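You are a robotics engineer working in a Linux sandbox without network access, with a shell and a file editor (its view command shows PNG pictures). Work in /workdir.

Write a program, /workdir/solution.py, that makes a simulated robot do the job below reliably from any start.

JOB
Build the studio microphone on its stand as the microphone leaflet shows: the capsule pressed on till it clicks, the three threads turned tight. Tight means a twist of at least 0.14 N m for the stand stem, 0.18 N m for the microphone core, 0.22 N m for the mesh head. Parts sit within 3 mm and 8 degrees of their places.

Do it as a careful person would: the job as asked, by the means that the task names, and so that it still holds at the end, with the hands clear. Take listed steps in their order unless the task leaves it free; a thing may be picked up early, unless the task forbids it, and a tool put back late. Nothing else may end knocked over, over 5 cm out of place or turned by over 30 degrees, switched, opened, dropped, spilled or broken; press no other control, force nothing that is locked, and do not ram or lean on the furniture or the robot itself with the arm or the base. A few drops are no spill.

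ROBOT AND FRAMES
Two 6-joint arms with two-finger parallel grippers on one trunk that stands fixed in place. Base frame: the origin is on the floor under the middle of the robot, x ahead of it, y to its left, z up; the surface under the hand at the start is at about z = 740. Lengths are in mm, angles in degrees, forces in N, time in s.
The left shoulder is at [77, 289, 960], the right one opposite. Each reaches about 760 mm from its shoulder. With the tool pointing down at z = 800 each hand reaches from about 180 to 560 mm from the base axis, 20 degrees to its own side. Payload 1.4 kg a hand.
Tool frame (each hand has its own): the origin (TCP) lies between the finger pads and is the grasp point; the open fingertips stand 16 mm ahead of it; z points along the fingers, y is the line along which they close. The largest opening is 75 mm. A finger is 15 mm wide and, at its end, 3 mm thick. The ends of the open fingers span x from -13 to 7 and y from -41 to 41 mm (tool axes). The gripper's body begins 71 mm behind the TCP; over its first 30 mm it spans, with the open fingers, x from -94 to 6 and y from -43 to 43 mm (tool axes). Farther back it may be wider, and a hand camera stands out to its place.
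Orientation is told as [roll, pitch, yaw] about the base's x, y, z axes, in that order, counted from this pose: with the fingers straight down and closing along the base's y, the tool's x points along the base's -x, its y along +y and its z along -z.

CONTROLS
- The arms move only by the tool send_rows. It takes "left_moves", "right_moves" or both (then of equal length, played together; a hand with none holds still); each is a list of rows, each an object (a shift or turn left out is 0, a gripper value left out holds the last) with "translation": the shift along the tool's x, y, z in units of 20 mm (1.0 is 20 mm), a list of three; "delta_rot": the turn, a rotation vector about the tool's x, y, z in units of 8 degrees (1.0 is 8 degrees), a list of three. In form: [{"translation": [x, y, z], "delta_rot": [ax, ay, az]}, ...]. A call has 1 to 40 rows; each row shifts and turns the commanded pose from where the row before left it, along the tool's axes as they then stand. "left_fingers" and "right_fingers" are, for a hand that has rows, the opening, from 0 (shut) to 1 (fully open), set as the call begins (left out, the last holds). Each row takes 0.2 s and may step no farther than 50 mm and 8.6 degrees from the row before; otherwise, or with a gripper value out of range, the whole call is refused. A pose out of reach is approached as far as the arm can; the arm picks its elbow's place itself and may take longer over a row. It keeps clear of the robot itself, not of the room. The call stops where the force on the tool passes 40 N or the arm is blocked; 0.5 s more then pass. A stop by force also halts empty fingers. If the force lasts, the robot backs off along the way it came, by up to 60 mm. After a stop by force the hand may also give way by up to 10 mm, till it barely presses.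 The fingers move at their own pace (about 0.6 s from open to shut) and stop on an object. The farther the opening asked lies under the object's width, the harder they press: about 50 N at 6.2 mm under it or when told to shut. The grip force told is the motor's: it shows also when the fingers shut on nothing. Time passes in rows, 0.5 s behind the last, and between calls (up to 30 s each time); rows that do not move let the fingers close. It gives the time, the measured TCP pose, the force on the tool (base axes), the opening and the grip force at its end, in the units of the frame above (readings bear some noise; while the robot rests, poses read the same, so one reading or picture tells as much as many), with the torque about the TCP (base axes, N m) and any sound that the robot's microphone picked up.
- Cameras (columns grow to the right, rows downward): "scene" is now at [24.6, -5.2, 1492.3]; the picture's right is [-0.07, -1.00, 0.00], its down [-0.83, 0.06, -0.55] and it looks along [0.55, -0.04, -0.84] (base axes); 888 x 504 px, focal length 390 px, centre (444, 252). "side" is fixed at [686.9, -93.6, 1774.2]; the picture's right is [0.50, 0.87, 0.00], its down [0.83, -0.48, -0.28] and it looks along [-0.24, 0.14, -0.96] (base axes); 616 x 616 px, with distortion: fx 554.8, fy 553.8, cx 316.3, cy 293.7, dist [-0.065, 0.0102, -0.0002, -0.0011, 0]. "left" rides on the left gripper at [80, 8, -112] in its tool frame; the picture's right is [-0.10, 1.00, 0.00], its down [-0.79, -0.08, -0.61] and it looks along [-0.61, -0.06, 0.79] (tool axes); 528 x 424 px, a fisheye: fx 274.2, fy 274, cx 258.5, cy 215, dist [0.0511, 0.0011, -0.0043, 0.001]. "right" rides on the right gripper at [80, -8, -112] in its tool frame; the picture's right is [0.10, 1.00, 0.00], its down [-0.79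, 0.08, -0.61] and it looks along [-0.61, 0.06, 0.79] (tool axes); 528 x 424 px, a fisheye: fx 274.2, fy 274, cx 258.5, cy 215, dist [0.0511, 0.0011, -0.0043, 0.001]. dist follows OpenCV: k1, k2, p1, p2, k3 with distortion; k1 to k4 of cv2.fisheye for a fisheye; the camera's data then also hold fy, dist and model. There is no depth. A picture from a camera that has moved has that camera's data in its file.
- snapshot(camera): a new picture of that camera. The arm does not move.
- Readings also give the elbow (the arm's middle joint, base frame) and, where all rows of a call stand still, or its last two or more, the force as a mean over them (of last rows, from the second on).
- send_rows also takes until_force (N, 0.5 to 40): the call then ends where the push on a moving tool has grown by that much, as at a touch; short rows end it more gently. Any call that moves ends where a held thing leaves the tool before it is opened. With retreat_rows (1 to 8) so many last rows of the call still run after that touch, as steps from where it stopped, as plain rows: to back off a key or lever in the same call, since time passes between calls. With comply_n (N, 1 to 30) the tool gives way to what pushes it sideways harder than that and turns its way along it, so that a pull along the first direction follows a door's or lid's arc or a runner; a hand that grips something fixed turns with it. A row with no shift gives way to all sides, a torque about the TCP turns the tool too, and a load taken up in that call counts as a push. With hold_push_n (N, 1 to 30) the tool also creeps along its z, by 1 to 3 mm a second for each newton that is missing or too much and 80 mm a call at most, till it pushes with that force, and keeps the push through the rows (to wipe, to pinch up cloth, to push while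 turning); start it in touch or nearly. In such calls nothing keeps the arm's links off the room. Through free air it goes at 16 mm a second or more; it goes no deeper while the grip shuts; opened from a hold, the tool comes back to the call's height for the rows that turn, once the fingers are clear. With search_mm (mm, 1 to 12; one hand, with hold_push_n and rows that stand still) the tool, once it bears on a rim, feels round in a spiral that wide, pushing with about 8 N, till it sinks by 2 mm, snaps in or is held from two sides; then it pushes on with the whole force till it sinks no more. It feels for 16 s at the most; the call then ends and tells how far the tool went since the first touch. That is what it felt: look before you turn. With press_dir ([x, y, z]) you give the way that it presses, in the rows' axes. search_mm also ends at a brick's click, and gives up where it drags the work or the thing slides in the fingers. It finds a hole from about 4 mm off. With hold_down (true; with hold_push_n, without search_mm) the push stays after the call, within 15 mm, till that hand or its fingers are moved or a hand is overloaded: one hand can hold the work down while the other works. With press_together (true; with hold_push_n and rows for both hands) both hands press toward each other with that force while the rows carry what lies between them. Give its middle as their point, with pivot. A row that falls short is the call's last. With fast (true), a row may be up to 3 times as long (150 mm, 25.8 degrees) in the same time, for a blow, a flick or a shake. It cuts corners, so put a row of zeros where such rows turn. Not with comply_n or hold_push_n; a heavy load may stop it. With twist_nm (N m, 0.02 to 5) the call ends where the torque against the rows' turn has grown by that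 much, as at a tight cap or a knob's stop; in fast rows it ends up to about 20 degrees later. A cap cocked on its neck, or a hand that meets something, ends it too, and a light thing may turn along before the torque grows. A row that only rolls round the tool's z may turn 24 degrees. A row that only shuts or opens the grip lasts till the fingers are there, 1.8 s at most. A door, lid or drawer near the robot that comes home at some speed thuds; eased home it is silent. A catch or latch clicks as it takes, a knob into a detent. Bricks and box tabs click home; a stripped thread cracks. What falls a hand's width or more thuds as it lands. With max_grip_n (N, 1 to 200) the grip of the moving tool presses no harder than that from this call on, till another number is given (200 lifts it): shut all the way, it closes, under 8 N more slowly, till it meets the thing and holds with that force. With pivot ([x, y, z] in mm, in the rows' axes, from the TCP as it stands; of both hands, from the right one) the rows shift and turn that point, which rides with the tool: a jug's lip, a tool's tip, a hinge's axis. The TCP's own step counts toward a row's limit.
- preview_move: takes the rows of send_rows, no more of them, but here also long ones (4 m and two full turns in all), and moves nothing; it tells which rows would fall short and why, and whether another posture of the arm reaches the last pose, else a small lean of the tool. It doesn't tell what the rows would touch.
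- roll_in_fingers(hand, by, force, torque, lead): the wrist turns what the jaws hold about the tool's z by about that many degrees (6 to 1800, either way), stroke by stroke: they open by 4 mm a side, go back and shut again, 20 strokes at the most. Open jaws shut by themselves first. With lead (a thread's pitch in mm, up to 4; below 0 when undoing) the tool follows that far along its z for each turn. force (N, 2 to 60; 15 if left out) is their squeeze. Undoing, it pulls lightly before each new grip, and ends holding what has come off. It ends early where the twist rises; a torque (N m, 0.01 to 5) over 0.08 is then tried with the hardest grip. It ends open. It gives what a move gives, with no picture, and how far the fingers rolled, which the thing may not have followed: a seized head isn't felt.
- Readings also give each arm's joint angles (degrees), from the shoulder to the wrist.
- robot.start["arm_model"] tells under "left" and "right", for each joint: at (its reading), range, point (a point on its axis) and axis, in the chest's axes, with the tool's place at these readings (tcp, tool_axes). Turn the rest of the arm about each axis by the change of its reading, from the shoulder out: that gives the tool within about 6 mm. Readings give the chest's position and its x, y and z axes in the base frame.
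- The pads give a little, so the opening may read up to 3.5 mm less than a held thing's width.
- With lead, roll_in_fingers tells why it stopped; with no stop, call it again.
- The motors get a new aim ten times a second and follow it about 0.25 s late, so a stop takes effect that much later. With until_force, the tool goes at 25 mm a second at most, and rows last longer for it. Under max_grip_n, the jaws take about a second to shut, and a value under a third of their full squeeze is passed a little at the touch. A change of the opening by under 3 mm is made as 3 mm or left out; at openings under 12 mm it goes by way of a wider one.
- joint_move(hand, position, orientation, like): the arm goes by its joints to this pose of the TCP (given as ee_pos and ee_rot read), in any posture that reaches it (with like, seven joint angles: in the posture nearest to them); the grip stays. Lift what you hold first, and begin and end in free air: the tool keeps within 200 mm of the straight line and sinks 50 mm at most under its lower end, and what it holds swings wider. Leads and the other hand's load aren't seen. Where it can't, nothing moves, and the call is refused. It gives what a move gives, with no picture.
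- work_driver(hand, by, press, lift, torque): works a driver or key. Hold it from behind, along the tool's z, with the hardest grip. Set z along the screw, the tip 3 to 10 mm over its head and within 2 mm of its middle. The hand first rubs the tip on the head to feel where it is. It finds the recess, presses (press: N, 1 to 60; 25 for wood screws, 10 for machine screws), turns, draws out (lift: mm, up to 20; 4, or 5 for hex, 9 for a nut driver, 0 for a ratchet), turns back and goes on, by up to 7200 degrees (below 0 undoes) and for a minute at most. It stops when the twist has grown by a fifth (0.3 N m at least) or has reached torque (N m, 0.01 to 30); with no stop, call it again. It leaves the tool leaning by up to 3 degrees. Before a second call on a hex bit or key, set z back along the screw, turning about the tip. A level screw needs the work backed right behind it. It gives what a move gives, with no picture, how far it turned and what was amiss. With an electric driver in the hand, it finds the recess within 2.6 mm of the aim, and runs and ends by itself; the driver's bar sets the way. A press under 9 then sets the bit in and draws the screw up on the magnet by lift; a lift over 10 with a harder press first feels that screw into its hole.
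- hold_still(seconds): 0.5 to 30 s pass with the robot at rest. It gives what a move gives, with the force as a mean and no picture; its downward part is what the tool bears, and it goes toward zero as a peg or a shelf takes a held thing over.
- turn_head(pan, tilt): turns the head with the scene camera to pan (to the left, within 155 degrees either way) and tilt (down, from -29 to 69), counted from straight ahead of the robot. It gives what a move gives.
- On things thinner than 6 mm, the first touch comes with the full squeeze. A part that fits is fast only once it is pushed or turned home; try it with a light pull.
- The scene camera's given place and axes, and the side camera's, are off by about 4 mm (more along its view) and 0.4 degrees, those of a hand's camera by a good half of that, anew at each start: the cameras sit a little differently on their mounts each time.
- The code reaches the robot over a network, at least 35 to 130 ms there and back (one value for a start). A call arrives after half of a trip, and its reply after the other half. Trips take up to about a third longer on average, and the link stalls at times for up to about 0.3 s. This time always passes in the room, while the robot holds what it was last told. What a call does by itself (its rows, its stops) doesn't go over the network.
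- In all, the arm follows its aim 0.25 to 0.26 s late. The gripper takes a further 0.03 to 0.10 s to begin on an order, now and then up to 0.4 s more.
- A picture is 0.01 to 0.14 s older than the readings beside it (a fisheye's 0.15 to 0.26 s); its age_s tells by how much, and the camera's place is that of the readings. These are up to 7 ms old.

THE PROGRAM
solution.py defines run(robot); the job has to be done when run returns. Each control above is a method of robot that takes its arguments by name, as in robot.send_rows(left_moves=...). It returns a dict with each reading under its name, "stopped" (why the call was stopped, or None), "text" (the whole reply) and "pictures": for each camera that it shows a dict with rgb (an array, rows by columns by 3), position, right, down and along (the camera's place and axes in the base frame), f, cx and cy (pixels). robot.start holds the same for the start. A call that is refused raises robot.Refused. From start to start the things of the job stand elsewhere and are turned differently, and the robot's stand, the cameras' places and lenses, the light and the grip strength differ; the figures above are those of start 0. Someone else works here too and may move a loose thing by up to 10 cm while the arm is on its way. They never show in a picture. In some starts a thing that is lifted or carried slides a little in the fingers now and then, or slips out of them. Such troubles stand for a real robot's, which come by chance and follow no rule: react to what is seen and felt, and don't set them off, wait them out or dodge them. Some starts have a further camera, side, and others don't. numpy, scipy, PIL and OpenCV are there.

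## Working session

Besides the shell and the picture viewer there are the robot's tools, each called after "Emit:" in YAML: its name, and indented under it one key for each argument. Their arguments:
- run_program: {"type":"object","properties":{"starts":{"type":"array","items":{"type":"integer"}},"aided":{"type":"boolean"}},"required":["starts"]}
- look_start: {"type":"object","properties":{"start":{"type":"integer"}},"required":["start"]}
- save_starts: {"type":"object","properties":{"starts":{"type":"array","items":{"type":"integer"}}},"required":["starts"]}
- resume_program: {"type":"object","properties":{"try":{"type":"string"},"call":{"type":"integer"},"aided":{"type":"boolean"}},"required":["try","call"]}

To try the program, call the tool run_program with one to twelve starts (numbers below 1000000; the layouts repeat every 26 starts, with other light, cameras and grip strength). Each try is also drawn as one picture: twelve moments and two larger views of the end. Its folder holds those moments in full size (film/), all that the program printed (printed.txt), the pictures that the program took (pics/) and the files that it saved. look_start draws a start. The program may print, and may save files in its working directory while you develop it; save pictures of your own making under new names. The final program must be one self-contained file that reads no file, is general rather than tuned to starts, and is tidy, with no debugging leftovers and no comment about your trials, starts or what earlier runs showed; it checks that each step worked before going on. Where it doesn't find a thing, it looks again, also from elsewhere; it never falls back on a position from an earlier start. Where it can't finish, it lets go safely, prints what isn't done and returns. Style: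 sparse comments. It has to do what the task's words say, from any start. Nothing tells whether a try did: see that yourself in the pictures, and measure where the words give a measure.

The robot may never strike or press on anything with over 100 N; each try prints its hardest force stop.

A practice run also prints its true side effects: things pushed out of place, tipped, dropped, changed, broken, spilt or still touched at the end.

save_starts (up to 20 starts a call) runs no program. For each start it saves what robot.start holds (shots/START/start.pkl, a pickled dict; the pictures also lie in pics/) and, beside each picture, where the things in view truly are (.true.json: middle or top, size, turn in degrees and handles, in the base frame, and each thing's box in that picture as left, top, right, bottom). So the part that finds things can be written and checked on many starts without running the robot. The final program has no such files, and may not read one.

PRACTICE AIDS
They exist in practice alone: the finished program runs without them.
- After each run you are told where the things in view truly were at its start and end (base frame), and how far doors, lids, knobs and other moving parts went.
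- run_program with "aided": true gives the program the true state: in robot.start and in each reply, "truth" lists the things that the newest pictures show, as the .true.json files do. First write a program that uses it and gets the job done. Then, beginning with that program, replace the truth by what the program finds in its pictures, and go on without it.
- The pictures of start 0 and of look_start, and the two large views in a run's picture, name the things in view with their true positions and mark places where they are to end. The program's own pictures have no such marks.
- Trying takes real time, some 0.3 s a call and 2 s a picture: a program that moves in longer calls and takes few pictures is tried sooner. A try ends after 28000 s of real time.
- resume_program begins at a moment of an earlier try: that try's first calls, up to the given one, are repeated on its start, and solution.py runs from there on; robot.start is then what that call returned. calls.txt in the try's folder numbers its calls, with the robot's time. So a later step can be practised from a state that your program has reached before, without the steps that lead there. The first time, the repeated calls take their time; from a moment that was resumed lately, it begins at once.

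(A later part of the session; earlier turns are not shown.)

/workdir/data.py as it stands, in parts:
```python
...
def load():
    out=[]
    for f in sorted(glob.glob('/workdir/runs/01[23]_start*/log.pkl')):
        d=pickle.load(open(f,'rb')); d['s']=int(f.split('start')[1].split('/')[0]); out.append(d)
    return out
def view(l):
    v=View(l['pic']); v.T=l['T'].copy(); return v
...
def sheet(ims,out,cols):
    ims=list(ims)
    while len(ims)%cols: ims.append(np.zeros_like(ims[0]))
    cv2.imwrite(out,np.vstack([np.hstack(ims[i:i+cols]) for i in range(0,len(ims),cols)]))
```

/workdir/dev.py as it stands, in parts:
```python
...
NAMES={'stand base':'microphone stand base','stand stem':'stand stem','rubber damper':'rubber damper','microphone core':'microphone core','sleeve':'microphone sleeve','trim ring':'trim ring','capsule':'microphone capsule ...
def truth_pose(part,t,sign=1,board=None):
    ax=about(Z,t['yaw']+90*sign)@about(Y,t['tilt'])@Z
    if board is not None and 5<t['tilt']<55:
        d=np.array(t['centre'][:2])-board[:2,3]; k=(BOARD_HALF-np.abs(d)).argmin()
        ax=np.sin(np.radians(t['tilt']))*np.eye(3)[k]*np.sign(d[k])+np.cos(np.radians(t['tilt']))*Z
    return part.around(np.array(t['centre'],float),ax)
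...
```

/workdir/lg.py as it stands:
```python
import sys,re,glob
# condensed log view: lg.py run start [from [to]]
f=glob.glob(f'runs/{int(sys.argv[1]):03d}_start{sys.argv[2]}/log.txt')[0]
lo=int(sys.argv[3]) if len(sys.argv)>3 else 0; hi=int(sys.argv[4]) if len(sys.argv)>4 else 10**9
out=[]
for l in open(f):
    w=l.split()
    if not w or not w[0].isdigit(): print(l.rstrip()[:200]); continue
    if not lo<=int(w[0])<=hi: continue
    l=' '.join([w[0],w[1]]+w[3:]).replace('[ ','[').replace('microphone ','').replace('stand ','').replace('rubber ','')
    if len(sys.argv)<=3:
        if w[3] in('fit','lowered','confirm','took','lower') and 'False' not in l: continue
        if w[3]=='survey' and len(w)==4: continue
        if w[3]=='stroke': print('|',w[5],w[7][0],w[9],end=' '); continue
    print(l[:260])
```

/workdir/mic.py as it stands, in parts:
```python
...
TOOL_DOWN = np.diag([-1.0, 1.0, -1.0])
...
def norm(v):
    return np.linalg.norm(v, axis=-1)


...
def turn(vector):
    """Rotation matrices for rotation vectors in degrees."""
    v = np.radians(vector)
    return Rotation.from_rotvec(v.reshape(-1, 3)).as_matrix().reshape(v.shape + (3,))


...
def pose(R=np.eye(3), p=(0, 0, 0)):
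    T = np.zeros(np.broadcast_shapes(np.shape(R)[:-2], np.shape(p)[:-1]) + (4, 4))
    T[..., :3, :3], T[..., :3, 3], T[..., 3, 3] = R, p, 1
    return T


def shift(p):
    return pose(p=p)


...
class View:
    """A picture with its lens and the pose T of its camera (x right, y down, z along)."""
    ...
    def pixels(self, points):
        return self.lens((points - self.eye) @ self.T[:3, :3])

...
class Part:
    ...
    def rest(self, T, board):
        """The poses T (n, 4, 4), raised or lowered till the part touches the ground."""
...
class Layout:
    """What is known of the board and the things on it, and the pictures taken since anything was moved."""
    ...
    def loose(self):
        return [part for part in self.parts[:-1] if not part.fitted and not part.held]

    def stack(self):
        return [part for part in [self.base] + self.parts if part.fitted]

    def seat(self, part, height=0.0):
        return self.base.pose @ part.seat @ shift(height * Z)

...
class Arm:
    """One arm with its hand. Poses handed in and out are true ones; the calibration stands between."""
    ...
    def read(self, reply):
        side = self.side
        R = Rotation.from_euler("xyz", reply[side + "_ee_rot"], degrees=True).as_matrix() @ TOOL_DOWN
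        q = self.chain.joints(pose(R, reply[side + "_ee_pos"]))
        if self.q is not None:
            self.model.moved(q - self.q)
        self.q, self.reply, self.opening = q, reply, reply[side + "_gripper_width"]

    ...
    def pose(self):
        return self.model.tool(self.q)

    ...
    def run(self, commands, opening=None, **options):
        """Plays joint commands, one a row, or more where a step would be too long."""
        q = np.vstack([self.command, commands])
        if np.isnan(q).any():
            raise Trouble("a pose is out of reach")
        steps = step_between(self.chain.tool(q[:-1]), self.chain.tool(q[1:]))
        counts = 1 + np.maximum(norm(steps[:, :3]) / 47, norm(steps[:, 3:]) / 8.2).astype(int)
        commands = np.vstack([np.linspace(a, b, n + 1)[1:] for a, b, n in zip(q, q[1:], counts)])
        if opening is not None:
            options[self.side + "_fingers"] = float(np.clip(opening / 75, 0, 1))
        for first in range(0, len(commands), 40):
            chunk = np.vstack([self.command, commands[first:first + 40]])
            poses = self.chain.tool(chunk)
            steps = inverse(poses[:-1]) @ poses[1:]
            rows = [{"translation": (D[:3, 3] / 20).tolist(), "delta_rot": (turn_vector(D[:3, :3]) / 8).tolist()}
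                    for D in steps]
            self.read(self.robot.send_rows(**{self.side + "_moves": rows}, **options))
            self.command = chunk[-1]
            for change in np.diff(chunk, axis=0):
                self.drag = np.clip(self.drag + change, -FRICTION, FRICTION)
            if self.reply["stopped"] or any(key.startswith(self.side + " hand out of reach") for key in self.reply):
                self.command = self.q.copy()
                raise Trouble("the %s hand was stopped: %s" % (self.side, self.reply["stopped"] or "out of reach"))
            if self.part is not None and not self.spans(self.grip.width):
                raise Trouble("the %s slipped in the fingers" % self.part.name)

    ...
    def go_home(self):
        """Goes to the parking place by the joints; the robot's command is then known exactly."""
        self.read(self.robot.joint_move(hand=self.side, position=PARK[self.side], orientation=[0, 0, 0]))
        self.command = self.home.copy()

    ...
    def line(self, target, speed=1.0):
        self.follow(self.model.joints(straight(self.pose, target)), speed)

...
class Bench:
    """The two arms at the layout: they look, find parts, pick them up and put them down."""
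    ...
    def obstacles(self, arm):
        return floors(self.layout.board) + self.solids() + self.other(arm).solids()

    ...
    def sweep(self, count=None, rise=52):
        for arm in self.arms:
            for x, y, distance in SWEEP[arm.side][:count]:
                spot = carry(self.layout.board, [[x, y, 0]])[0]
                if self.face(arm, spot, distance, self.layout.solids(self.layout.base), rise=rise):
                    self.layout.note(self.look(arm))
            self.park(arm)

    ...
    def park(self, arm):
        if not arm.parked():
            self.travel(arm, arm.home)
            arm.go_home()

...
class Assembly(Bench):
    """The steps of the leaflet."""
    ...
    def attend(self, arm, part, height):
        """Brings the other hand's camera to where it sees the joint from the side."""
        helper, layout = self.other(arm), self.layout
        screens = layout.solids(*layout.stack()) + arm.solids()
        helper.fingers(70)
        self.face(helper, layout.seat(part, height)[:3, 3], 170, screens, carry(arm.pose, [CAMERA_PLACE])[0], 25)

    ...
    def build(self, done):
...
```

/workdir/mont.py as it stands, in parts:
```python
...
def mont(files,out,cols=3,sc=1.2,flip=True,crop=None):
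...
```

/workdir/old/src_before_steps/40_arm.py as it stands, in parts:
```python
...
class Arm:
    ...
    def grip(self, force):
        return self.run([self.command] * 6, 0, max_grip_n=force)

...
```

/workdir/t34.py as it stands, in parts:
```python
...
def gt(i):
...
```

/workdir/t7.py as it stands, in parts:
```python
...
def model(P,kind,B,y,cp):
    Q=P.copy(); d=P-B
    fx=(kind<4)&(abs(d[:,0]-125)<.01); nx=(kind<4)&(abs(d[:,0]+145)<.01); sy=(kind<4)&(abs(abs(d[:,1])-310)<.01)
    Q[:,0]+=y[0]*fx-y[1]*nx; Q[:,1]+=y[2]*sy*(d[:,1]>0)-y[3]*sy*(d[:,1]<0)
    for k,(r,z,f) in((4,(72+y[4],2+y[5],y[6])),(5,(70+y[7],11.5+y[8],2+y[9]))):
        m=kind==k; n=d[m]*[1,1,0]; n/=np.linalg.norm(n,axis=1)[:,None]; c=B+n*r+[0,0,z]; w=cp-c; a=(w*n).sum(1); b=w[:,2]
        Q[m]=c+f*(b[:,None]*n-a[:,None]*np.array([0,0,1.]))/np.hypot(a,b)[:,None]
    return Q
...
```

```bash
cd /workdir; python3 -c "
from mont import *
mont(['runs/038_start8/pics/%s.png'%n for n in ('525_right','529_left','531_left','537_left')],'pics/a.png',2,1.2)"
```

```text
(no output)
```

View /workdir/pics/a.png

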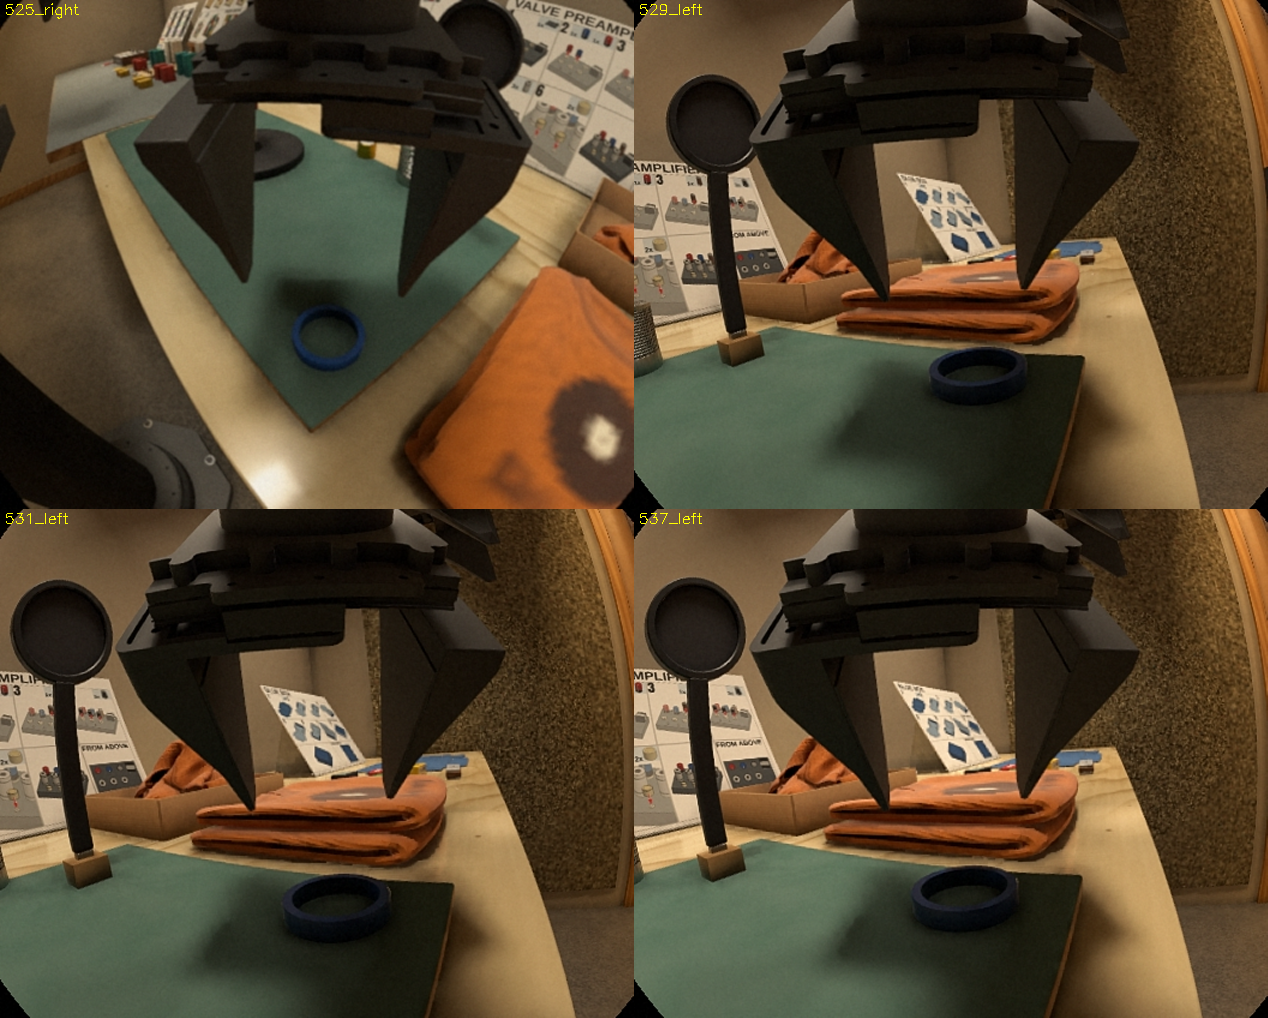

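```bash
cd /workdir
ls *.py | tr '\n' ' '; grep -l plan_move *.py; cat data.py | head -40; python3 -c "
import pickle; g=pickle.load(open('gt.pkl','rb')); print(type(g), len(g)); k=list(g)[0]; print(k, type(g[k]), list(g[k])[:12] if isinstance(g[k],dict) else g[k])"
```

```text
build.py collect.py data.py dev.py devrun.py devsol.py kin.py lg.py mic.py mont.py ov.py solution.py t1.py t10.py t11.py t12.py t13.py t14.py t15.py t16.py t17.py t18.py t2.py t20.py t21.py t22.py t23.py t24.py t25.py t26.py t27.py t28.py t3.py t30.py t31.py t32.py t33.py t34.py t35.py t36.py t37.py t38.py t4.py t40.py t5.py t6.py t7.py t8.py t9.py vis0.py x_stem.py xs.py devrun.py
mic.py
t20.py
from dev import *
import glob
def load():
    out=[]
    for f in sorted(glob.glob('/workdir/runs/01[23]_start*/log.pkl')):
        d=pickle.load(open(f,'rb')); d['s']=int(f.split('start')[1].split('/')[0]); out.append(d)
    return out
def view(l):
    v=View(l['pic']); v.T=l['T'].copy(); return v
def crop(v,c,mm,size=300,draw=None):
    """virtual pinhole looking at c, up = world z"""
    z=unit(c-v.eye); x=unit(np.cross(z,Z)); y=np.cross(z,x)
    g=(np.arange(size)-size/2+.5)*mm/size
    P=c+g[None,:,None]*x+g[:,None,None]*y
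    uv=v.pixels(P).astype(np.float32)
    im=cv2.remap(v.rgb,uv,None,cv2.INTER_CUBIC).clip(0,255)
    im=(255*(im/255)**.8)[...,::-1].astype(np.uint8).copy()
    def px(p):
        d=p-v.eye; p=v.eye+d*(norm(c-v.eye)/dot(d,z))[...,None]
        return np.stack([dot(p-c,x),dot(p-c,y)],-1)*size/mm+size/2-.5
    return im,px
def sheet(ims,out,cols):
    ims=list(ims)
    while len(ims)%cols: ims.append(np.zeros_like(ims[0]))
    cv2.imwrite(out,np.vstack([np.hstack(ims[i:i+cols]) for i in range(0,len(ims),cols)]))
<class 'dict'> 1671
(0, 0, 'stand stem') <class 'numpy.ndarray'> [[ 5.91241787e-01 -6.09490386e-03 -8.06471327e-01  3.69231427e+02]
 [-8.06494358e-01 -4.46817987e-03 -5.91224904e-01  6.73539109e+01]
 [ 0.00000000e+00  9.99971443e-01 -7.55728022e-03  7.64303838e+02]
 [ 0.00000000e+00  0.00000000e+00  0.00000000e+00  1.00000000e+00]]
```

```bash
cd /workdir; cat t20.py; python3 - <<'E'
import pickle; g=pickle.load(open('/workdir/gt.pkl','rb')); print(sorted(set(k[0] for k in g)), sorted(set(k[1] for k in g)))
E
sed -n 1,30p t36.py
```

```text
from dev import *
import json,glob,time
class R: pass
order=['stand stem','rubber damper','microphone core','sleeve','trim ring','capsule','mesh head']
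G={p.name:grips_of(p) for p in make_parts()[1:]}; print({k:len(v) for k,v in G.items()})
for s in eval(sys.argv[1]):
    r=R(); r.start=pickle.load(open('shots/%d/start.pkl'%s,'rb')); tr={}
    for f in glob.glob('shots/%d/pics/*.true.json'%s): tr.update({t['name']:t for t in json.load(open(f))['things']})
    board=shift(np.round(np.array(tr['pop shield']['centre'])+[-72,240,0],-1)*[1,1,0]+[0,0,752])
    arms=[Arm(r,h) for h in('left','right')]
    parts={p.name:p for p in make_parts()}; base=board@shift([10,0,0]); parts['stand base'].pose=base
    for n in order: parts[n].pose=truth_pose(parts[n],tr[NAMES[n]])
    print('== start',s,base[:2,3])
    for n in order:
        p=parts[n]; goal=base@shift([0,0,SEAT[n]]); t=time.time()
        sol=furniture(board)+[box(board,[62,-282,120],[82,-198,204],5),box(board,[66,-250,0],[78,-230,120],5),box(base,[-65,-14,0],[-39,14,28],0)]+[x for o in parts.values() if o is not p for x in o.solids(0)]
        fin=np.array([reach_costs(a,goal[None],G[n],sol,floors(board),80 if n=='sleeve' else 30)[0][0] for a in arms])
        txt=''
        for sg in ((1,-1) if tr[NAMES[n]]['tilt']>10 else (1,)):
            p.pose=truth_pose(p,tr[NAMES[n]],sg); txt+=' |'
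            for k in range(4):
                try: m,c=plan_move(p,G[n],arms,fin,board,sol)
                except Trouble as e: txt+=' NONE'; break
                lean=np.degrees(np.arctan2(-m.grip.H[0,2],-m.grip.H[2,2]))
                txt+=' %s a%.0f w%.0f c%.1f'%(m.arm.side[0],lean,m.grip.width,c)
                if m.target is None: break
                txt+=' >%s(%.0f,%.0f)'%('U' if m.target[2,2]>.9 else 'L',*m.target[:2,3]); p.pose=m.target
        print('  %-16s %.0fs'%(n,time.time()-t),txt,flush=True); p.pose=goal
[0, 1, 2, 3, 4, 5, 6, 7, 8, 9, 10, 11, 12] [0, 1, 2, 3, 4, 5, 6, 7, 8, 9, 10, 11, 12, 13, 14, 15, 16, 17, 18]
from t34 import *
G=pickle.load(open('gt.pkl','rb'))
def perr(p,T,g):
    a=angle_between(T[:3,2],g[:3,2]); return norm(p.middle(T)-p.middle(g)),(min(a,180-a) if p.either_way else a)
def cands(a):
    i,mode=a; d=D[i]; V=views_of(d); parts=make_parts(); board=d['board']; S=statics(board,parts); out=[]
    for j,v in enumerate(V):
        what=d['log'][j].get('what','head')
        if mode=='head' and j or mode=='survey' and what not in('survey','head'): continue
        v.range=1300 if j==0 else 520 if what=='survey' else 330
        t=time.time(); weigh_looks(v,board,v.white,S)
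        for p in parts[1:-1]:
            if mode=='close' and what!=p.name: continue
            g=G.get((i,j,p.name)); p.pose=None; C=candidates(v,p,board,S)
            r=dict(s=d['s'],i=i,j=j,what=what,name=p.name,eye=v.eye,C=[f[1:] for f in C],g=None)
            if g is not None:
                r['dist']=norm(p.middle(g)-v.eye); r['E']=[perr(p,f.pose,g) for f in C]
                f=fit_resting([v],p,g,board,S,.8,6,64) if dot(unit(p.middle(g)-v.eye),v.T[:3,2])>.3 else None
                r['g']=None if f is None else f[1:]; r['ge']=None if f is None else perr(p,f.pose,g)
            out.append(r)
        if out: out[-1]['t']=time.time()-t
    return out
fmt=lambda f:'sc %.0f e %.2f c %.2f seen %.2f'%tuple(f[1:5])
if __name__=='__main__':
    mode=sys.argv[1]
    with mp.Pool(2) as P: R=sum(P.map(cands,[(i,mode) for i in range(len(D))],1),[])
    pickle.dump(R,open('det_%s.pkl'%mode,'wb')); n=bad=0
    P={p.name:p for p in make_parts()}
    for key,grp in itertools.groupby(R,lambda r:(r['i'],r['j'])):
        grp=list(grp); chosen=[]
```

```bash
cd /workdir; cat > fake.py <<'E'
"""Planning-only dry run with perfect kinematics and stubbed vision."""
from dev import *
import mic,json,glob,traceback,multiprocessing as mp,os
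def layout_truth(s):
    tr={}
    for f in glob.glob('/workdir/shots/%d/pics/*.true.json'%s): tr.update({t['name']:t for t in json.load(open(f))['things']})
    return tr
class Refused(Exception): pass
class Fake:
    Refused=Refused
    def __init__(s,n):
        s.start=pickle.load(open('/workdir/shots/%d/start.pkl'%n,'rb')); s.T={}; s.w={'left':75,'right':75}; s.t=0; s.width=0; s.calls=0
        for h in s.w: s.T[h]=pose(Rotation.from_euler("xyz",s.start[h+"_ee_rot"],degrees=True).as_matrix()@TOOL_DOWN,s.start[h+'_ee_pos'])
    def reply(s):
        r={'stopped':None,'heard':'snap','time':s.t}; s.calls+=1
        for h,T in s.T.items(): r[h+'_ee_pos']=T[:3,3]; r[h+'_ee_rot']=Rotation.from_matrix(T[:3,:3]@TOOL_DOWN).as_euler('xyz',degrees=True); r[h+'_gripper_width']=s.w[h]
        return r
    def joint_move(s,hand,position,orientation): s.T[hand]=pose(TOOL_DOWN,position); s.t+=1; return s.reply()
    def send_rows(s,**k):
        for h in s.T:
            for row in k.get(h+'_moves',[]):
                assert norm(np.array(row['translation']))<=2.5 and norm(np.array(row['delta_rot']))<=8.6/8
                s.T[h]=s.T[h]@pose(turn(np.array(row['delta_rot'])*8),np.array(row['translation'])*20); s.t+=.2
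            if h+'_fingers' in k: s.w[h]=k[h+'_fingers']*75 or s.width-1
        s.t+=.6; return s.reply()
mic.FRICTION=np.zeros(6)+1e-9
class Dry(Assembly):
    def begin(s):
        for a in s.arms: a.go_home()
        s.layout=L=Layout(s.board)
        for p in L.parts[:-1]: p.pose=p.rest(s.poses[p.name](p)[None],s.board)[0]; p.doubt=1
        L.confirm=lambda p,v:setattr(p,'doubt',0) or True; L.note=lambda v:None; L.base.doubt=.5
        s.sweep(2)
    def survey(s):
        for a in s.arms: s.park(a)
        for p in s.layout.loose():
            if p.pose is None: raise RuntimeError('lost '+p.name)
    def look(s,a): return None
    def watch(s,*a): return None,None
    def gauge(s,arm): return arm.held_pose
    def face(s,arm,*a,**k):
        ok=Assembly.face(s,arm,*a,**k)
        if not ok: s.txt+=' NOFACE'
        return ok
    def inspect(s,arm,part):
        s.attend(arm,part,part.height/2); part.pose=s.layout.seat(part); return 0,0
    def stroke(s,arm,part,way,pace):
        arm.effort=lambda:np.r_[0,0,0,0,0,-.5*(part.turned>1085)]
        if part.turned==0: s.txt+=' S%.0f'%(len(way)*2.5)
        return Assembly.stroke(s,arm,part,way,pace)
    def pick(s,part,m):
        s.txt+=' %s%.0f/%.0f'%(m.arm.side[0],m.grip.lean,m.grip.width)+('' if m.target is None else '>%s'%'LU'[int(m.target[2,2]>.9)])
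        return Assembly.pick(s,part,m)
    def fit(s,part,f):
        s.txt+='\n   '+part.name.split()[-1]+':'; t=time.process_time()
        try: Assembly.fit(s,part,f)
        except Trouble as e:
            s.txt+=' FAILED'; part.pose=s.layout.seat(part); part.fitted=True
        s.txt+=' (%.0fs)'%(time.process_time()-t)
    def withdraw(s):
        if sys.exc_info()[0]: s.txt+=' [%s @%s]'%(sys.exc_info()[1],'<'.join(f.name for f in traceback.extract_tb(sys.exc_info()[2])[::-1][:4]))
        Assembly.withdraw(s)
_sq=Arm.squeeze
def sq(a,f,w): a.robot.width=w; _sq(a,f,w)
Arm.squeeze=sq
Arm.lean=lambda a,q,f,t=0:np.zeros(6)
mic.print=lambda *a:None
def make(n,jit=0):
    rng=np.random.default_rng(n); tr=layout_truth(n%26); J=Dry(Fake(n%26)); J.txt=''
    J.board=shift(np.round(np.array(tr['pop shield']['centre'])+[-72,240,0],-1)*[1,1,0]+[0,0,752])
    J.poses={k:(lambda p,k=k,sg=rng.choice([1,-1]):truth_pose(p,tr[NAMES[k]],sg,J.board)) for k in NAMES}
    for a in J.arms: a.model.x[:9]=rng.normal(size=9)*a.model.SPREAD[:9]*.8
    return J
def one(a):
    n,only=a; J=make(n)
    try:
        if only:
            J.begin(); steps=J.screw,J.seat_down,J.screw,J.seat_down,J.seat_down,J.press,J.screw,J.seat_down
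            for p,f in zip(J.layout.parts,steps):
                if p.name.split()[-1] in only: J.survey(); J.fit(p,f)
                else: p.pose=J.layout.seat(p); p.fitted=True
        else: J.build([])
        J.withdraw()
    except Trouble as e: J.txt+=' END[%s]'%e
    except Exception: J.txt+=traceback.format_exc()[-500:]
    return '== %d base %s t%.0f'%(n,J.layout.base.pose[:2,3],J.robot.t)+J.txt.replace('\n   ',' | ')
if __name__=='__main__':
    with mp.Pool(2) as P:
        for r in P.imap(one,[(n,sys.argv[2:]) for n in eval(sys.argv[1])]): print(r,flush=True)
E
export OMP_NUM_THREADS=1 OPENBLAS_NUM_THREADS=1; time python3 fake.py 'range(26)' 2>&1 | cut -c1-420
```

```text
== 0 base [480. -70.] t1046 | stem: l60/24 S212 (2s) | damper: r20/34 (1s) | core: l-50/35>U l40/35 S212 (5s) | sleeve: l-50/44>U r30/44 (8s) | ring: l30/46 (1s) | capsule: r40/25 (2s) | head: r20/45 S152 (2s) | shield: r70/12 (5s)
== 1 base [480.  30.] t1018 | stem: l-80/24>L r60/24 S212 (6s) | damper: l20/34 (1s) | core: l60/35 S212 (2s) | sleeve: l30/44 (2s) | ring: l30/46 (1s) | capsule: l20/25 (2s) | head: r40/45 S132 (2s) | shield: r70/12 (4s)
== 2 base [430.  30.] t959 | stem: l-90/24>L l60/24 S222 (7s) | damper: r60/34 (1s) | core: l60/35 S222 (3s) | sleeve: l20/44 (2s) | ring: r20/46 (1s) | capsule: l20/25 (2s) | head: l50/45 S222 (3s) | shield: r70/12 (4s) END[the right hand has no free way]
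== 3 base [530.  30.] t1140 | stem: l-90/24>L l60/24 S112 (5s) | damper: l50/34 (1s) | core: l60/35 S112 (2s) | sleeve: r40/44 (2s) | ring: l50/46 (1s) | capsule: r50/25 (2s) | head: r130/45>L l60/45 S112 (10s) | shield: r70/12 (3s)
== 4 base [480.  30.] t1040 | stem: l-90/24>L l60/24 S222 (6s) | damper: r30/34 (1s) | core: l-100/35>L l60/35 S222 (4s) | sleeve: r40/44 (2s) | ring: l20/46 (2s) | capsule: r50/25 (2s) | head: l30/45 S132 (2s) | shield: r70/12 (4s)
== 5 base [480. -70.] t1019 | stem: l60/24 S222 (2s) | damper: r20/34 (1s) | core: r130/35>L l60/35 S222 (5s) | sleeve: l-50/44>U r30/44 (9s) | ring: r20/46 (1s) | capsule: r20/25 (2s) | head: r30/45 S152 (2s) | shield: r70/12 (5s)
== 6 base [430.  30.] t997 | stem: l-80/24>L r60/24 S222 (7s) | damper: l20/34 (1s) | core: l-70/35>L r60/35 S222 (7s) | sleeve: l20/44 (1s) | ring: r40/46 (2s) | capsule: l50/25 (3s) | head: r30/45 S222 (2s) | shield: r70/12 (4s) END[the right hand has no free way]
== 7 base [430. -20.] t991 | stem: l50/24 S222 (2s) | damper: l20/34 (4s) | core: l60/35 S222 (3s) | sleeve: l30/44 (2s) | ring: r10/46>U r20/46 (4s) | capsule: r20/25 (2s) | head: r30/45 S152 (2s) | shield: r70/12 (4s) END[the right hand has no free way]
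== 8 base [480.  30.] t1067 | stem: l100/24>L l60/24 S212 (6s) | damper: l20/34 (1s) | core: l-60/35>L r60/35 S202 (6s) | sleeve: l30/44 (1s) | ring: l50/46 (1s) | capsule: r50/25 (2s) | head: r40/45 S132 (3s) | shield: r70/12 (5s)
== 9 base [530.  80.] t1009 | stem: l60/24 S212 (2s) | damper: l20/34 (1s) | core: l60/35 S142 (2s) | sleeve: l30/44 (2s) | ring: r50/46 (1s) | capsule: r50/25 (2s) | head: l40/45 S122 (2s) | shield: r70/12 (3s)
== 10 base [ 530. -120.] t891 | stem: l-50/24>U r40/24 S212 (5s) | damper: r20/34 (1s) | core: l60/35 S142 (3s) | sleeve: r30/44 (1s) | ring: l50/46 (1s) | capsule: r50/25 (2s) | head: r40/45 [the right hand has no free way @route<travel<hover<pick] r40/45 [the right hand has no free way @route<travel<hover<pick] r40/45 [the right hand has no free way @route<travel<hover<pick] r40/45 [the right hand has no free way @
== 11 base [430. -20.] t970 | stem: l60/24 S212 (2s) | damper: r60/34 (1s) | core: l60/35 S212 (3s) | sleeve: l30/44 (1s) | ring: r60/46 (1s) | capsule: r20/25 (2s) | head: r30/45 S182 (3s) | shield: r70/12 (4s) END[the right hand has no free way]
== 12 base [480. -20.] t1011 | stem: l110/24>L l60/24 S222 (6s) | damper: r20/34 (1s) | core: l60/44 S162 (5s) | sleeve: l30/44 (1s) | ring: r20/46 (1s) | capsule: r50/25 (2s) | head: r40/45 S122 (2s) | shield: r70/12 (4s)
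== 13 base [ 430. -120.] t1013 | stem: l-80/24>L l60/24 S222 (7s) | damper: r60/34 (1s) | core: r-60/35>L l60/35 S222 (6s) | sleeve: r20/44 (2s) | ring: r40/46 (1s) | capsule: r20/25 (2s) | head: r-70/45>L l60/45 S222 (10s) | shield: r70/12 (7s) END[the right hand has no free way]
== 14 base [ 530. -120.] t1009 | stem: l60/24 S212 (2s) | damper: l50/34 (1s) | core: l60/35 S212 (2s) | sleeve: r40/44 (1s) | ring: r20/46 (1s) | capsule: r20/25 (2s) | head: r50/45 S132 (2s) | shield: r70/12 (3s)
== 15 base [480.  80.] t1059 | stem: l100/24>L l60/24 S212 (8s) | damper: l20/34 (1s) | core: l60/35 S212 (3s) | sleeve: l-50/44>L r60/44 (9s) | ring: l20/46 (1s) | capsule: l50/25 (4s) | head: l30/45 S172 (2s) | shield: r70/12 (3s)
== 16 base [430. -70.] t961 | stem: r-90/24>L r60/24 S222 (6s) | damper: l30/34 (1s) | core: r-100/35>L r60/35 S222 (7s) | sleeve: l30/44 (1s) | ring: r20/46 (1s) | capsule: r20/25 (2s) | head: r40/45 S222 (2s) | shield: r70/12 (5s) END[the right hand has no free way]
== 17 base [480.  30.] t1014 | stem: l-80/24>L r60/24 S222 (9s) | damper: l20/34 (1s) | core: l110/35>L l60/35 S222 (5s) | sleeve: l30/44 (1s) | ring: l50/46 (1s) | capsule: r50/25 (2s) | head: l30/45 S142 (2s) | shield: r70/12 (4s)
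== 18 base [530. -20.] t1089 | stem: l100/24>L l60/24 S132 (4s) | damper: l50/34 (1s) | core: l60/35 S122 (2s) | sleeve: r40/44 (2s) | ring: r50/46 (1s) | capsule: r50/25 (2s) | head: r50/45 S112 (2s) | shield: r70/12 (3s)
== 19 base [580. -70.] t1143 | stem: l-90/24>L l60/24 S122 (4s) | damper: r50/34 (1s) | core: l60/35 S102 (2s) | sleeve: l50/44 (1s) | ring: r50/46 (1s) | capsule: r50/25 (1s) | head: r60/45 S92 (2s) | shield: r70/12 (3s)
== 20 base [ 530. -120.] t1024 | stem: r60/24 S212 (4s) | damper: r20/34 (1s) | core: r60/35 S152 (2s) | sleeve: r30/44 (1s) | ring: r50/46 (1s) | capsule: r50/25 (2s) | head: r60/45 S132 (2s) | shield: r70/12 (3s)
== 21 base [530. -70.] t1024 | stem: l-40/24>U l40/24 S212 (4s) | damper: r20/34 (1s) | core: l60/35 S122 (2s) | sleeve: l50/44 (1s) | ring: l50/46 (1s) | capsule: [no grip on the capsule leads to its place @plan_move<fetch<put_on<fit] [no grip on the capsule leads to its place @plan_move<fetch<put_on<fit] [no grip on the capsule leads to its place @plan_move<fetch<put_on<fit] [no grip on the capsule leads to its pla
== 22 base [480. -70.] t1000 | stem: r100/24>L r60/24 S212 (6s) | damper: l50/34 (1s) | core: l60/35 S212 (2s) | sleeve: r20/44 (1s) | ring: r20/46 (1s) | capsule: r20/25 (2s) | head: r40/45 S152 (2s) | shield: r70/12 (5s)
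== 23 base [480.  30.] t982 | stem: l60/24 S212 (5s) | damper: r50/34 (1s) | core: l60/44 S212 (4s) | sleeve: l30/44 (1s) | ring: l50/46 (1s) | capsule: [no grip on the capsule leads to its place @plan_move<fetch<put_on<fit] [no grip on the capsule leads to its place @plan_move<fetch<put_on<fit] [no grip on the capsule leads to its place @plan_move<fetch<put_on<fit] [no grip on the capsule leads to its place @plan_mo
== 24 base [480. -20.] t1068 | stem: l100/24>L l60/24 S222 (5s) | damper: l20/34 (1s) | core: l60/35 S142 (3s) | sleeve: r30/44 (2s) | ring: l30/46 (1s) | capsule: r30/25 (2s) | head: l40/45 S122 (2s) | shield: r70/12 (4s)
== 25 base [430.  30.] t937 | stem: l60/24 S222 (2s) | damper: l0/34 (1s) | core: l60/35 S222 (2s) | sleeve: l120/44>L l60/44 (9s) | ring: r60/46 (2s) | capsule: r40/25 (3s) | head: r40/45 S222 (3s) | shield: r70/12 (4s) END[the right hand has no free way]
real	6m15.511s
user	11m29.534s
sys	0m32.660s
```

```bash
cd /workdir; export OMP_NUM_THREADS=1 OPENBLAS_NUM_THREADS=1; cat > t41.py <<'E'
from fake import *
J=make(int(sys.argv[1])); J.begin()
for p in J.layout.parts[:-1]: p.pose=J.layout.seat(p); p.fitted=True
p=J.layout.shield
_r=Bench.rise
def rise(s,arm,h=45):
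    T=arm.pose; print('rise from',T[:3,3],'z',T[:3,2]*10,'q',arm.q,'gap',arm.gap(arm.q[None],s.obstacles(arm)),'open',arm.opening); _r(s,arm,h); print('   to',arm.pose[:3,3],arm.q,arm.gap(arm.q[None],s.obstacles(arm)))
Bench.rise=rise
J.fit(p,J.seat_down)
try: J.withdraw()
except Trouble as e: print(e)
a=J.arms[1]; O=J.obstacles(a)
for s in O:
    g=a.gap(a.q[None],[s])[0]
    if g<30: print(g,s.T[:3,3],s.half,s.pad)
E
python3 t41.py 13; python3 t41.py 2; for s in 21 23 10 3; do python3 - <<E
from fake import *
tr=layout_truth($s)
print($s,{k.split()[-1]:(tr[n]['centre'],tr[n]['yaw'],tr[n]['tilt']) for k,n in NAMES.items() if n in tr})
E
done
```

```text
rise from [ 479.3 -360.   855. ] z [ 9.4  0.  -3.4] q [ -13.5   21.6   61.  -149.3    9.8    4.9] gap [-7.] open 11
   to [ 425.6 -358.5  900. ] [-14.3  -4.2  53.9 -98.2   8.4   9. ] [40.]
rise from [ 365.3 -120.   867.8] z [ 9.4 -0.  -3.4] q [  48.1    9.4   68.8 -136.5  -47.2  -20.8] gap [3.4] open 26.5
   to [ 361.8 -120.   879.6] [  50.1    9.4   71.2 -143.8  -50.4  -17.9] [3.2]
rise from [367.2  68.7 984.4] z [-0.  -6.6 -7.5] q [-26.6   8.7   6.5 -37.7 -37.2 -57.5] gap [40.] open 70.0
   to [ 367.2   68.7 1034.4] [-26.6   9.1  -5.4 -26.2 -37.2 -57.5] [40.]
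rise from [ 361.8 -120.   879.6] z [ 9.6 -0.  -2.7] q [  50.1    9.4   71.2 -143.8  -50.4  -17.9] gap [3.2] open 26.5
   to [ 360.3 -120.   882.5] [  50.7    9.5   71.8 -145.8  -51.3  -17.1] [2.1]
the right hand has no free way
7.200929029981092 [ 376.  -120.   838.5] [ 3.5  6.  54.5] 0
2.1401125207109604 [ 376.  -120.   928.7] (np.float64(36.3), np.float64(4.0)) 0
2.604542419174777 [-107.5    0.   447.5] [292.5 470.  447.5] 10
rise from [ 479.3 -210.   855. ] z [ 9.4 -0.  -3.4] q [  17.6   20.5   57.7 -147.3  -17.1   -4.9] gap [-7.] open 11
   to [ 425.7 -211.5  900. ] [ 18.6  -3.2  50.  -97.3 -15.1 -10.6] [40.]
rise from [365.3  30.  867.8] z [ 9.4 -0.  -3.4] q [  63.9   26.3   33.7 -110.2  -57.9  -33.8] gap [3.4] open 26.5
   to [361.8  30.  879.5] [  65.4   25.7   36.2 -117.6  -61.4  -29.5] [3.2]
rise from [367.9 218.7 984.4] z [-0.  -6.6 -7.5] q [ -1.3   8.3   5.9 -15.8 -40.5 -91.2] gap [40.] open 70.0
   to [ 367.9  218.7 1034.4] [ -1.3   9.2  -6.5  -4.2 -40.5 -91.2] [40.]
rise from [361.8  30.  879.5] z [ 9.6 -0.  -2.7] q [  65.4   25.7   36.2 -117.6  -61.4  -29.5] gap [3.2] open 26.5
   to [360.3  29.9 882.5] [  65.8   25.6   36.9 -119.6  -62.3  -28.4] [2.1]
the right hand has no free way
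7.181012793766337 [376.   30.  838.5] [ 3.5  6.  54.5] 0
2.148864137731207 [376.   30.  928.7] (np.float64(36.3), np.float64(4.0)) 0
2.614645952007436 [-107.5    0.   447.5] [292.5 470.  447.5] 10
21 {'base': ([530.0, -70.0, 768.0], -90.0, 0), 'stem': ([447.0, 232.0, 764.0], -97.0, 90), 'damper': ([401.0, -98.0, 757.0], -85.0, 0), 'core': ([409.0, 16.0, 772.0], -22.0, 94), 'sleeve': ([529.0, 215.0, 776.0], -176.0, 0), 'ring': ([415.0, -270.0, 756.0], 116.0, 0), 'capsule': ([679.0, -259.0, 752.0], 93.0, 90), 'head': ([477.0, -189.0, 775.0], 114.0, 0), 'shield': ([592.0, -310.0, 852.0], -90.0, 1)}
23 {'base': ([480.0, 30.0, 768.0], -90.0, 0), 'stem': ([407.0, 374.0, 752.0], 109.0, 90), 'damper': ([324.0, 252.0, 752.0], 159.0, 27), 'core': ([362.0, 110.0, 772.0], 80.0, 93), 'sleeve': ([534.0, 315.0, 776.0], 167.0, 0), 'ring': ([446.0, -198.0, 756.0], -94.0, 0), 'capsule': ([592.0, -167.0, 762.0], -27.0, 0), 'head': ([596.0, -101.0, 775.0], -120.0, 0), 'shield': ([542.0, -210.0, 852.0], -90.0, 1)}
10 {'stem': ([616.0, 61.0, 764.0], -77.0, 90), 'damper': ([395.0, 61.0, 757.0], -161.0, 0), 'core': ([383.0, -14.0, 770.0], 118.0, 98), 'sleeve': ([466.0, 83.0, 776.0], -153.0, 0), 'ring': ([419.0, -200.0, 756.0], 91.0, 0), 'capsule': ([521.0, -270.0, 762.0], 12.0, 0), 'head': ([637.0, -296.0, 775.0], 79.0, 0), 'shield': ([592.0, -360.0, 852.0], -90.0, 1)}
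3 {'base': ([530.0, 30.0, 768.0], -90.0, 0), 'stem': ([499.0, 363.0, 752.0], 108.0, 90), 'damper': ([518.0, 292.0, 757.0], 176.0, 0), 'core': ([421.0, 284.0, 772.0], -14.0, 94), 'sleeve': ([408.0, 30.0, 776.0], -56.0, 0), 'ring': ([411.0, -249.0, 756.0], 107.0, 0), 'capsule': ([439.0, -88.0, 762.0], -124.0, 0), 'head': ([704.0, -128.0, 762.0], 93.0, 90), 'shield': ([592.0, -210.0, 852.0], -90.0, 1)}
```

```bash
cd /workdir; python3 - <<'E'
import json,glob,numpy as np
L=[]
for f in glob.glob('runs/03[48]_start*/pics/*t.json')+glob.glob('runs/01[23]_start*/pics/*t.json'):
    if 'true' in f: continue
    d=json.load(open(f)); p=np.array(d['position']); a=np.array(d['along']); t=np.array([150,0,830])-p; 
    L.append((a@t/np.linalg.norm(t),f,p.round(),a.round(2)))
L.sort(key=lambda x:-x[0])
for l in L[:8]: print(l)
from mont import *
mont([l[1][:-5]+'.png' for l in L[:4]],'pics/a.png',2,1.2)
E
```

```text
(np.float64(0.9457872970488485), 'runs/013_start11/pics/030_left.json', array([385., 134., 930.]), array([-0.6 , -0.53, -0.59]))
(np.float64(0.9397165719175876), 'runs/038_start13/pics/391_right.json', array([ 499., -182., 1042.]), array([-0.53,  0.49, -0.7 ]))
(np.float64(0.9231621554258548), 'runs/013_start25/pics/037_right.json', array([ 323., -197.,  925.]), array([-0.29,  0.79, -0.54]))
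(np.float64(0.911146501921417), 'runs/038_start13/pics/738_right.json', array([ 469., -191., 1094.]), array([-0.35,  0.64, -0.69]))
(np.float64(0.9067408083392021), 'runs/013_start13/pics/026_left.json', array([317., 292., 953.]), array([-0.12, -0.79, -0.61]))
(np.float64(0.8869134980922169), 'runs/038_start13/pics/191_right.json', array([ 498., -185.,  970.]), array([-0.53,  0.48, -0.7 ]))
(np.float64(0.8697240854456127), 'runs/013_start1/pics/021_left.json', array([330., 298., 942.]), array([-0.07, -0.8 , -0.6 ]))
(np.float64(0.86317810602201), 'runs/034_start6/pics/931_left.json', array([ 385.,  342., 1015.]), array([-0.08, -0.97, -0.22]))
```

View /workdir/pics/a.png

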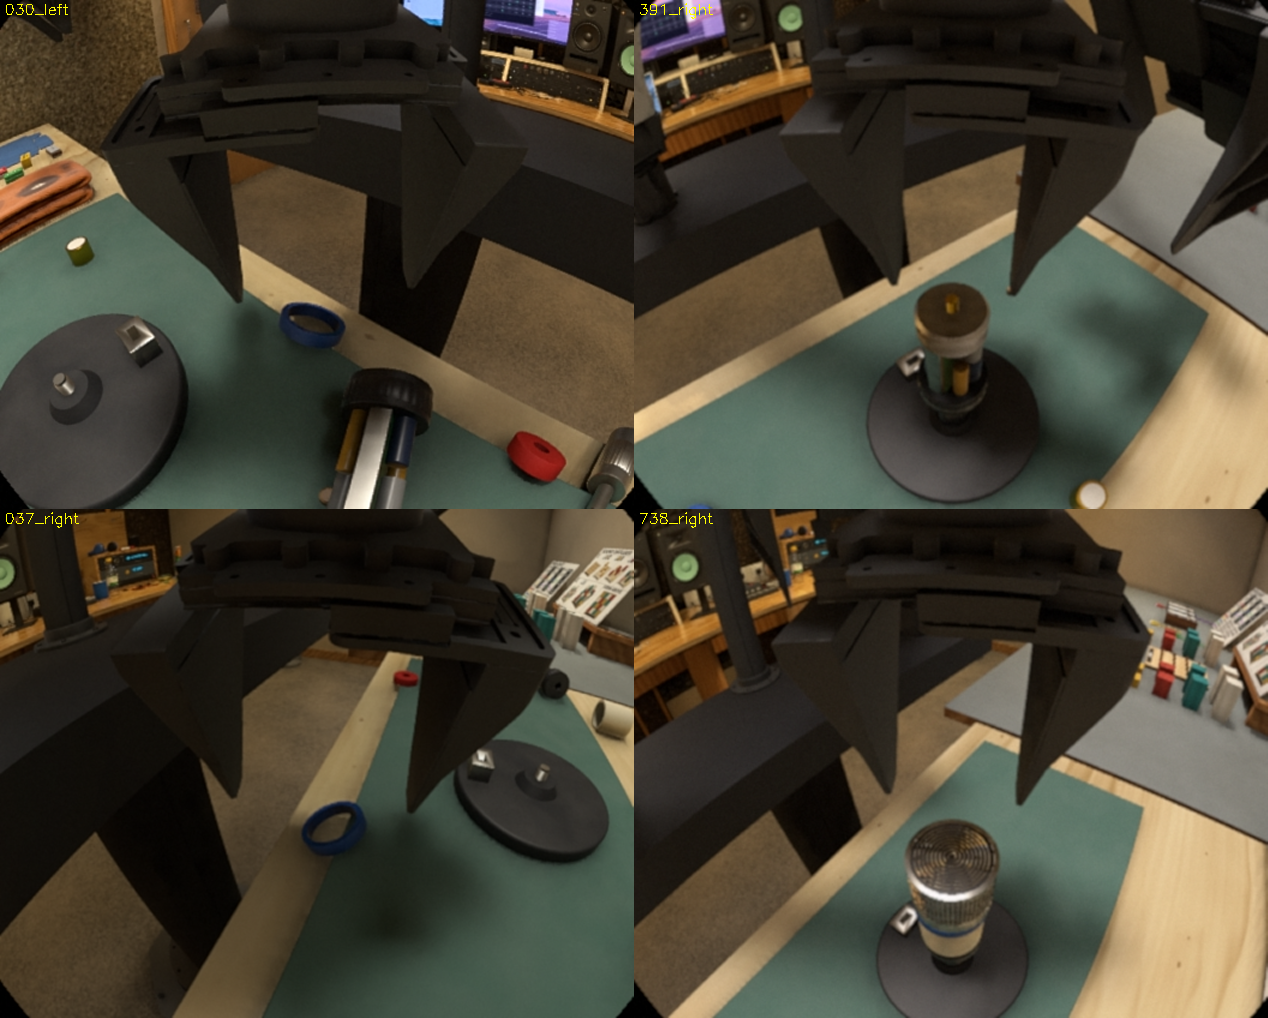

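```bash
cd /workdir; cat > t42.py <<'E'
from data import *
V=[]
for r,pos in (('013_start11',[385,134,930]),('013_start25',[323,-197,925])):
    d=pickle.load(open('runs/%s/log.pkl'%r,'rb'))
    l=min((l for l in d['log'] if 'pic' in l),key=lambda l:norm(np.array(l['pic']['position'])-pos)); V.append(view(l))
D=pickle.load(open('runs/038_start13/dump.pkl','rb'))
for pos in ([499,-182,1042],[469,-191,1094]):
    w=min((v for d in D for v in d['views']),key=lambda v:norm(np.array(v['raw']['position'])-pos)); v=View(w['raw']); v.T=w['T0']; V.append(v)
ims=[]
# unwarp onto plane x=150
for v in V:
    y,z=np.meshgrid(np.arange(-400,400,1.5),np.arange(1000,700,-1.)); 
    for X0 in (130,):
        P=np.stack([0*y+X0,y,z],-1); uv=v.pixels(P).astype(np.float32)
        im=cv2.remap(v.rgb,uv,None,cv2.INTER_LINEAR); im=(255*(im.clip(0,255)/255)**.45)[...,::-1].astype(np.uint8).copy()
        for zz in range(720,1000,20): cv2.putText(im,str(zz),(0,1000-zz+4),0,.35,(0,255,255)); cv2.line(im,(24,1000-zz),(34,1000-zz),(0,255,255)); cv2.line(im,(260,1000-zz),(266,1000-zz),(0,255,255))
        cv2.putText(im,str(v.eye.round()),(300,12),0,.45,(0,255,255)); ims.append(im)
sheet(ims,'pics/a.png',2)
E
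python3 t42.py
```

```text
Traceback (most recent call last):
  File "/workdir/t42.py", line 4, in <module>
    d=pickle.load(open('runs/%s/log.pkl'%r,'rb'))
                  ~~~~^^^^^^^^^^^^^^^^^^^^^^^^^^
FileNotFoundError: [Errno 2] No such file or directory: 'runs/013_start25/log.pkl'
```

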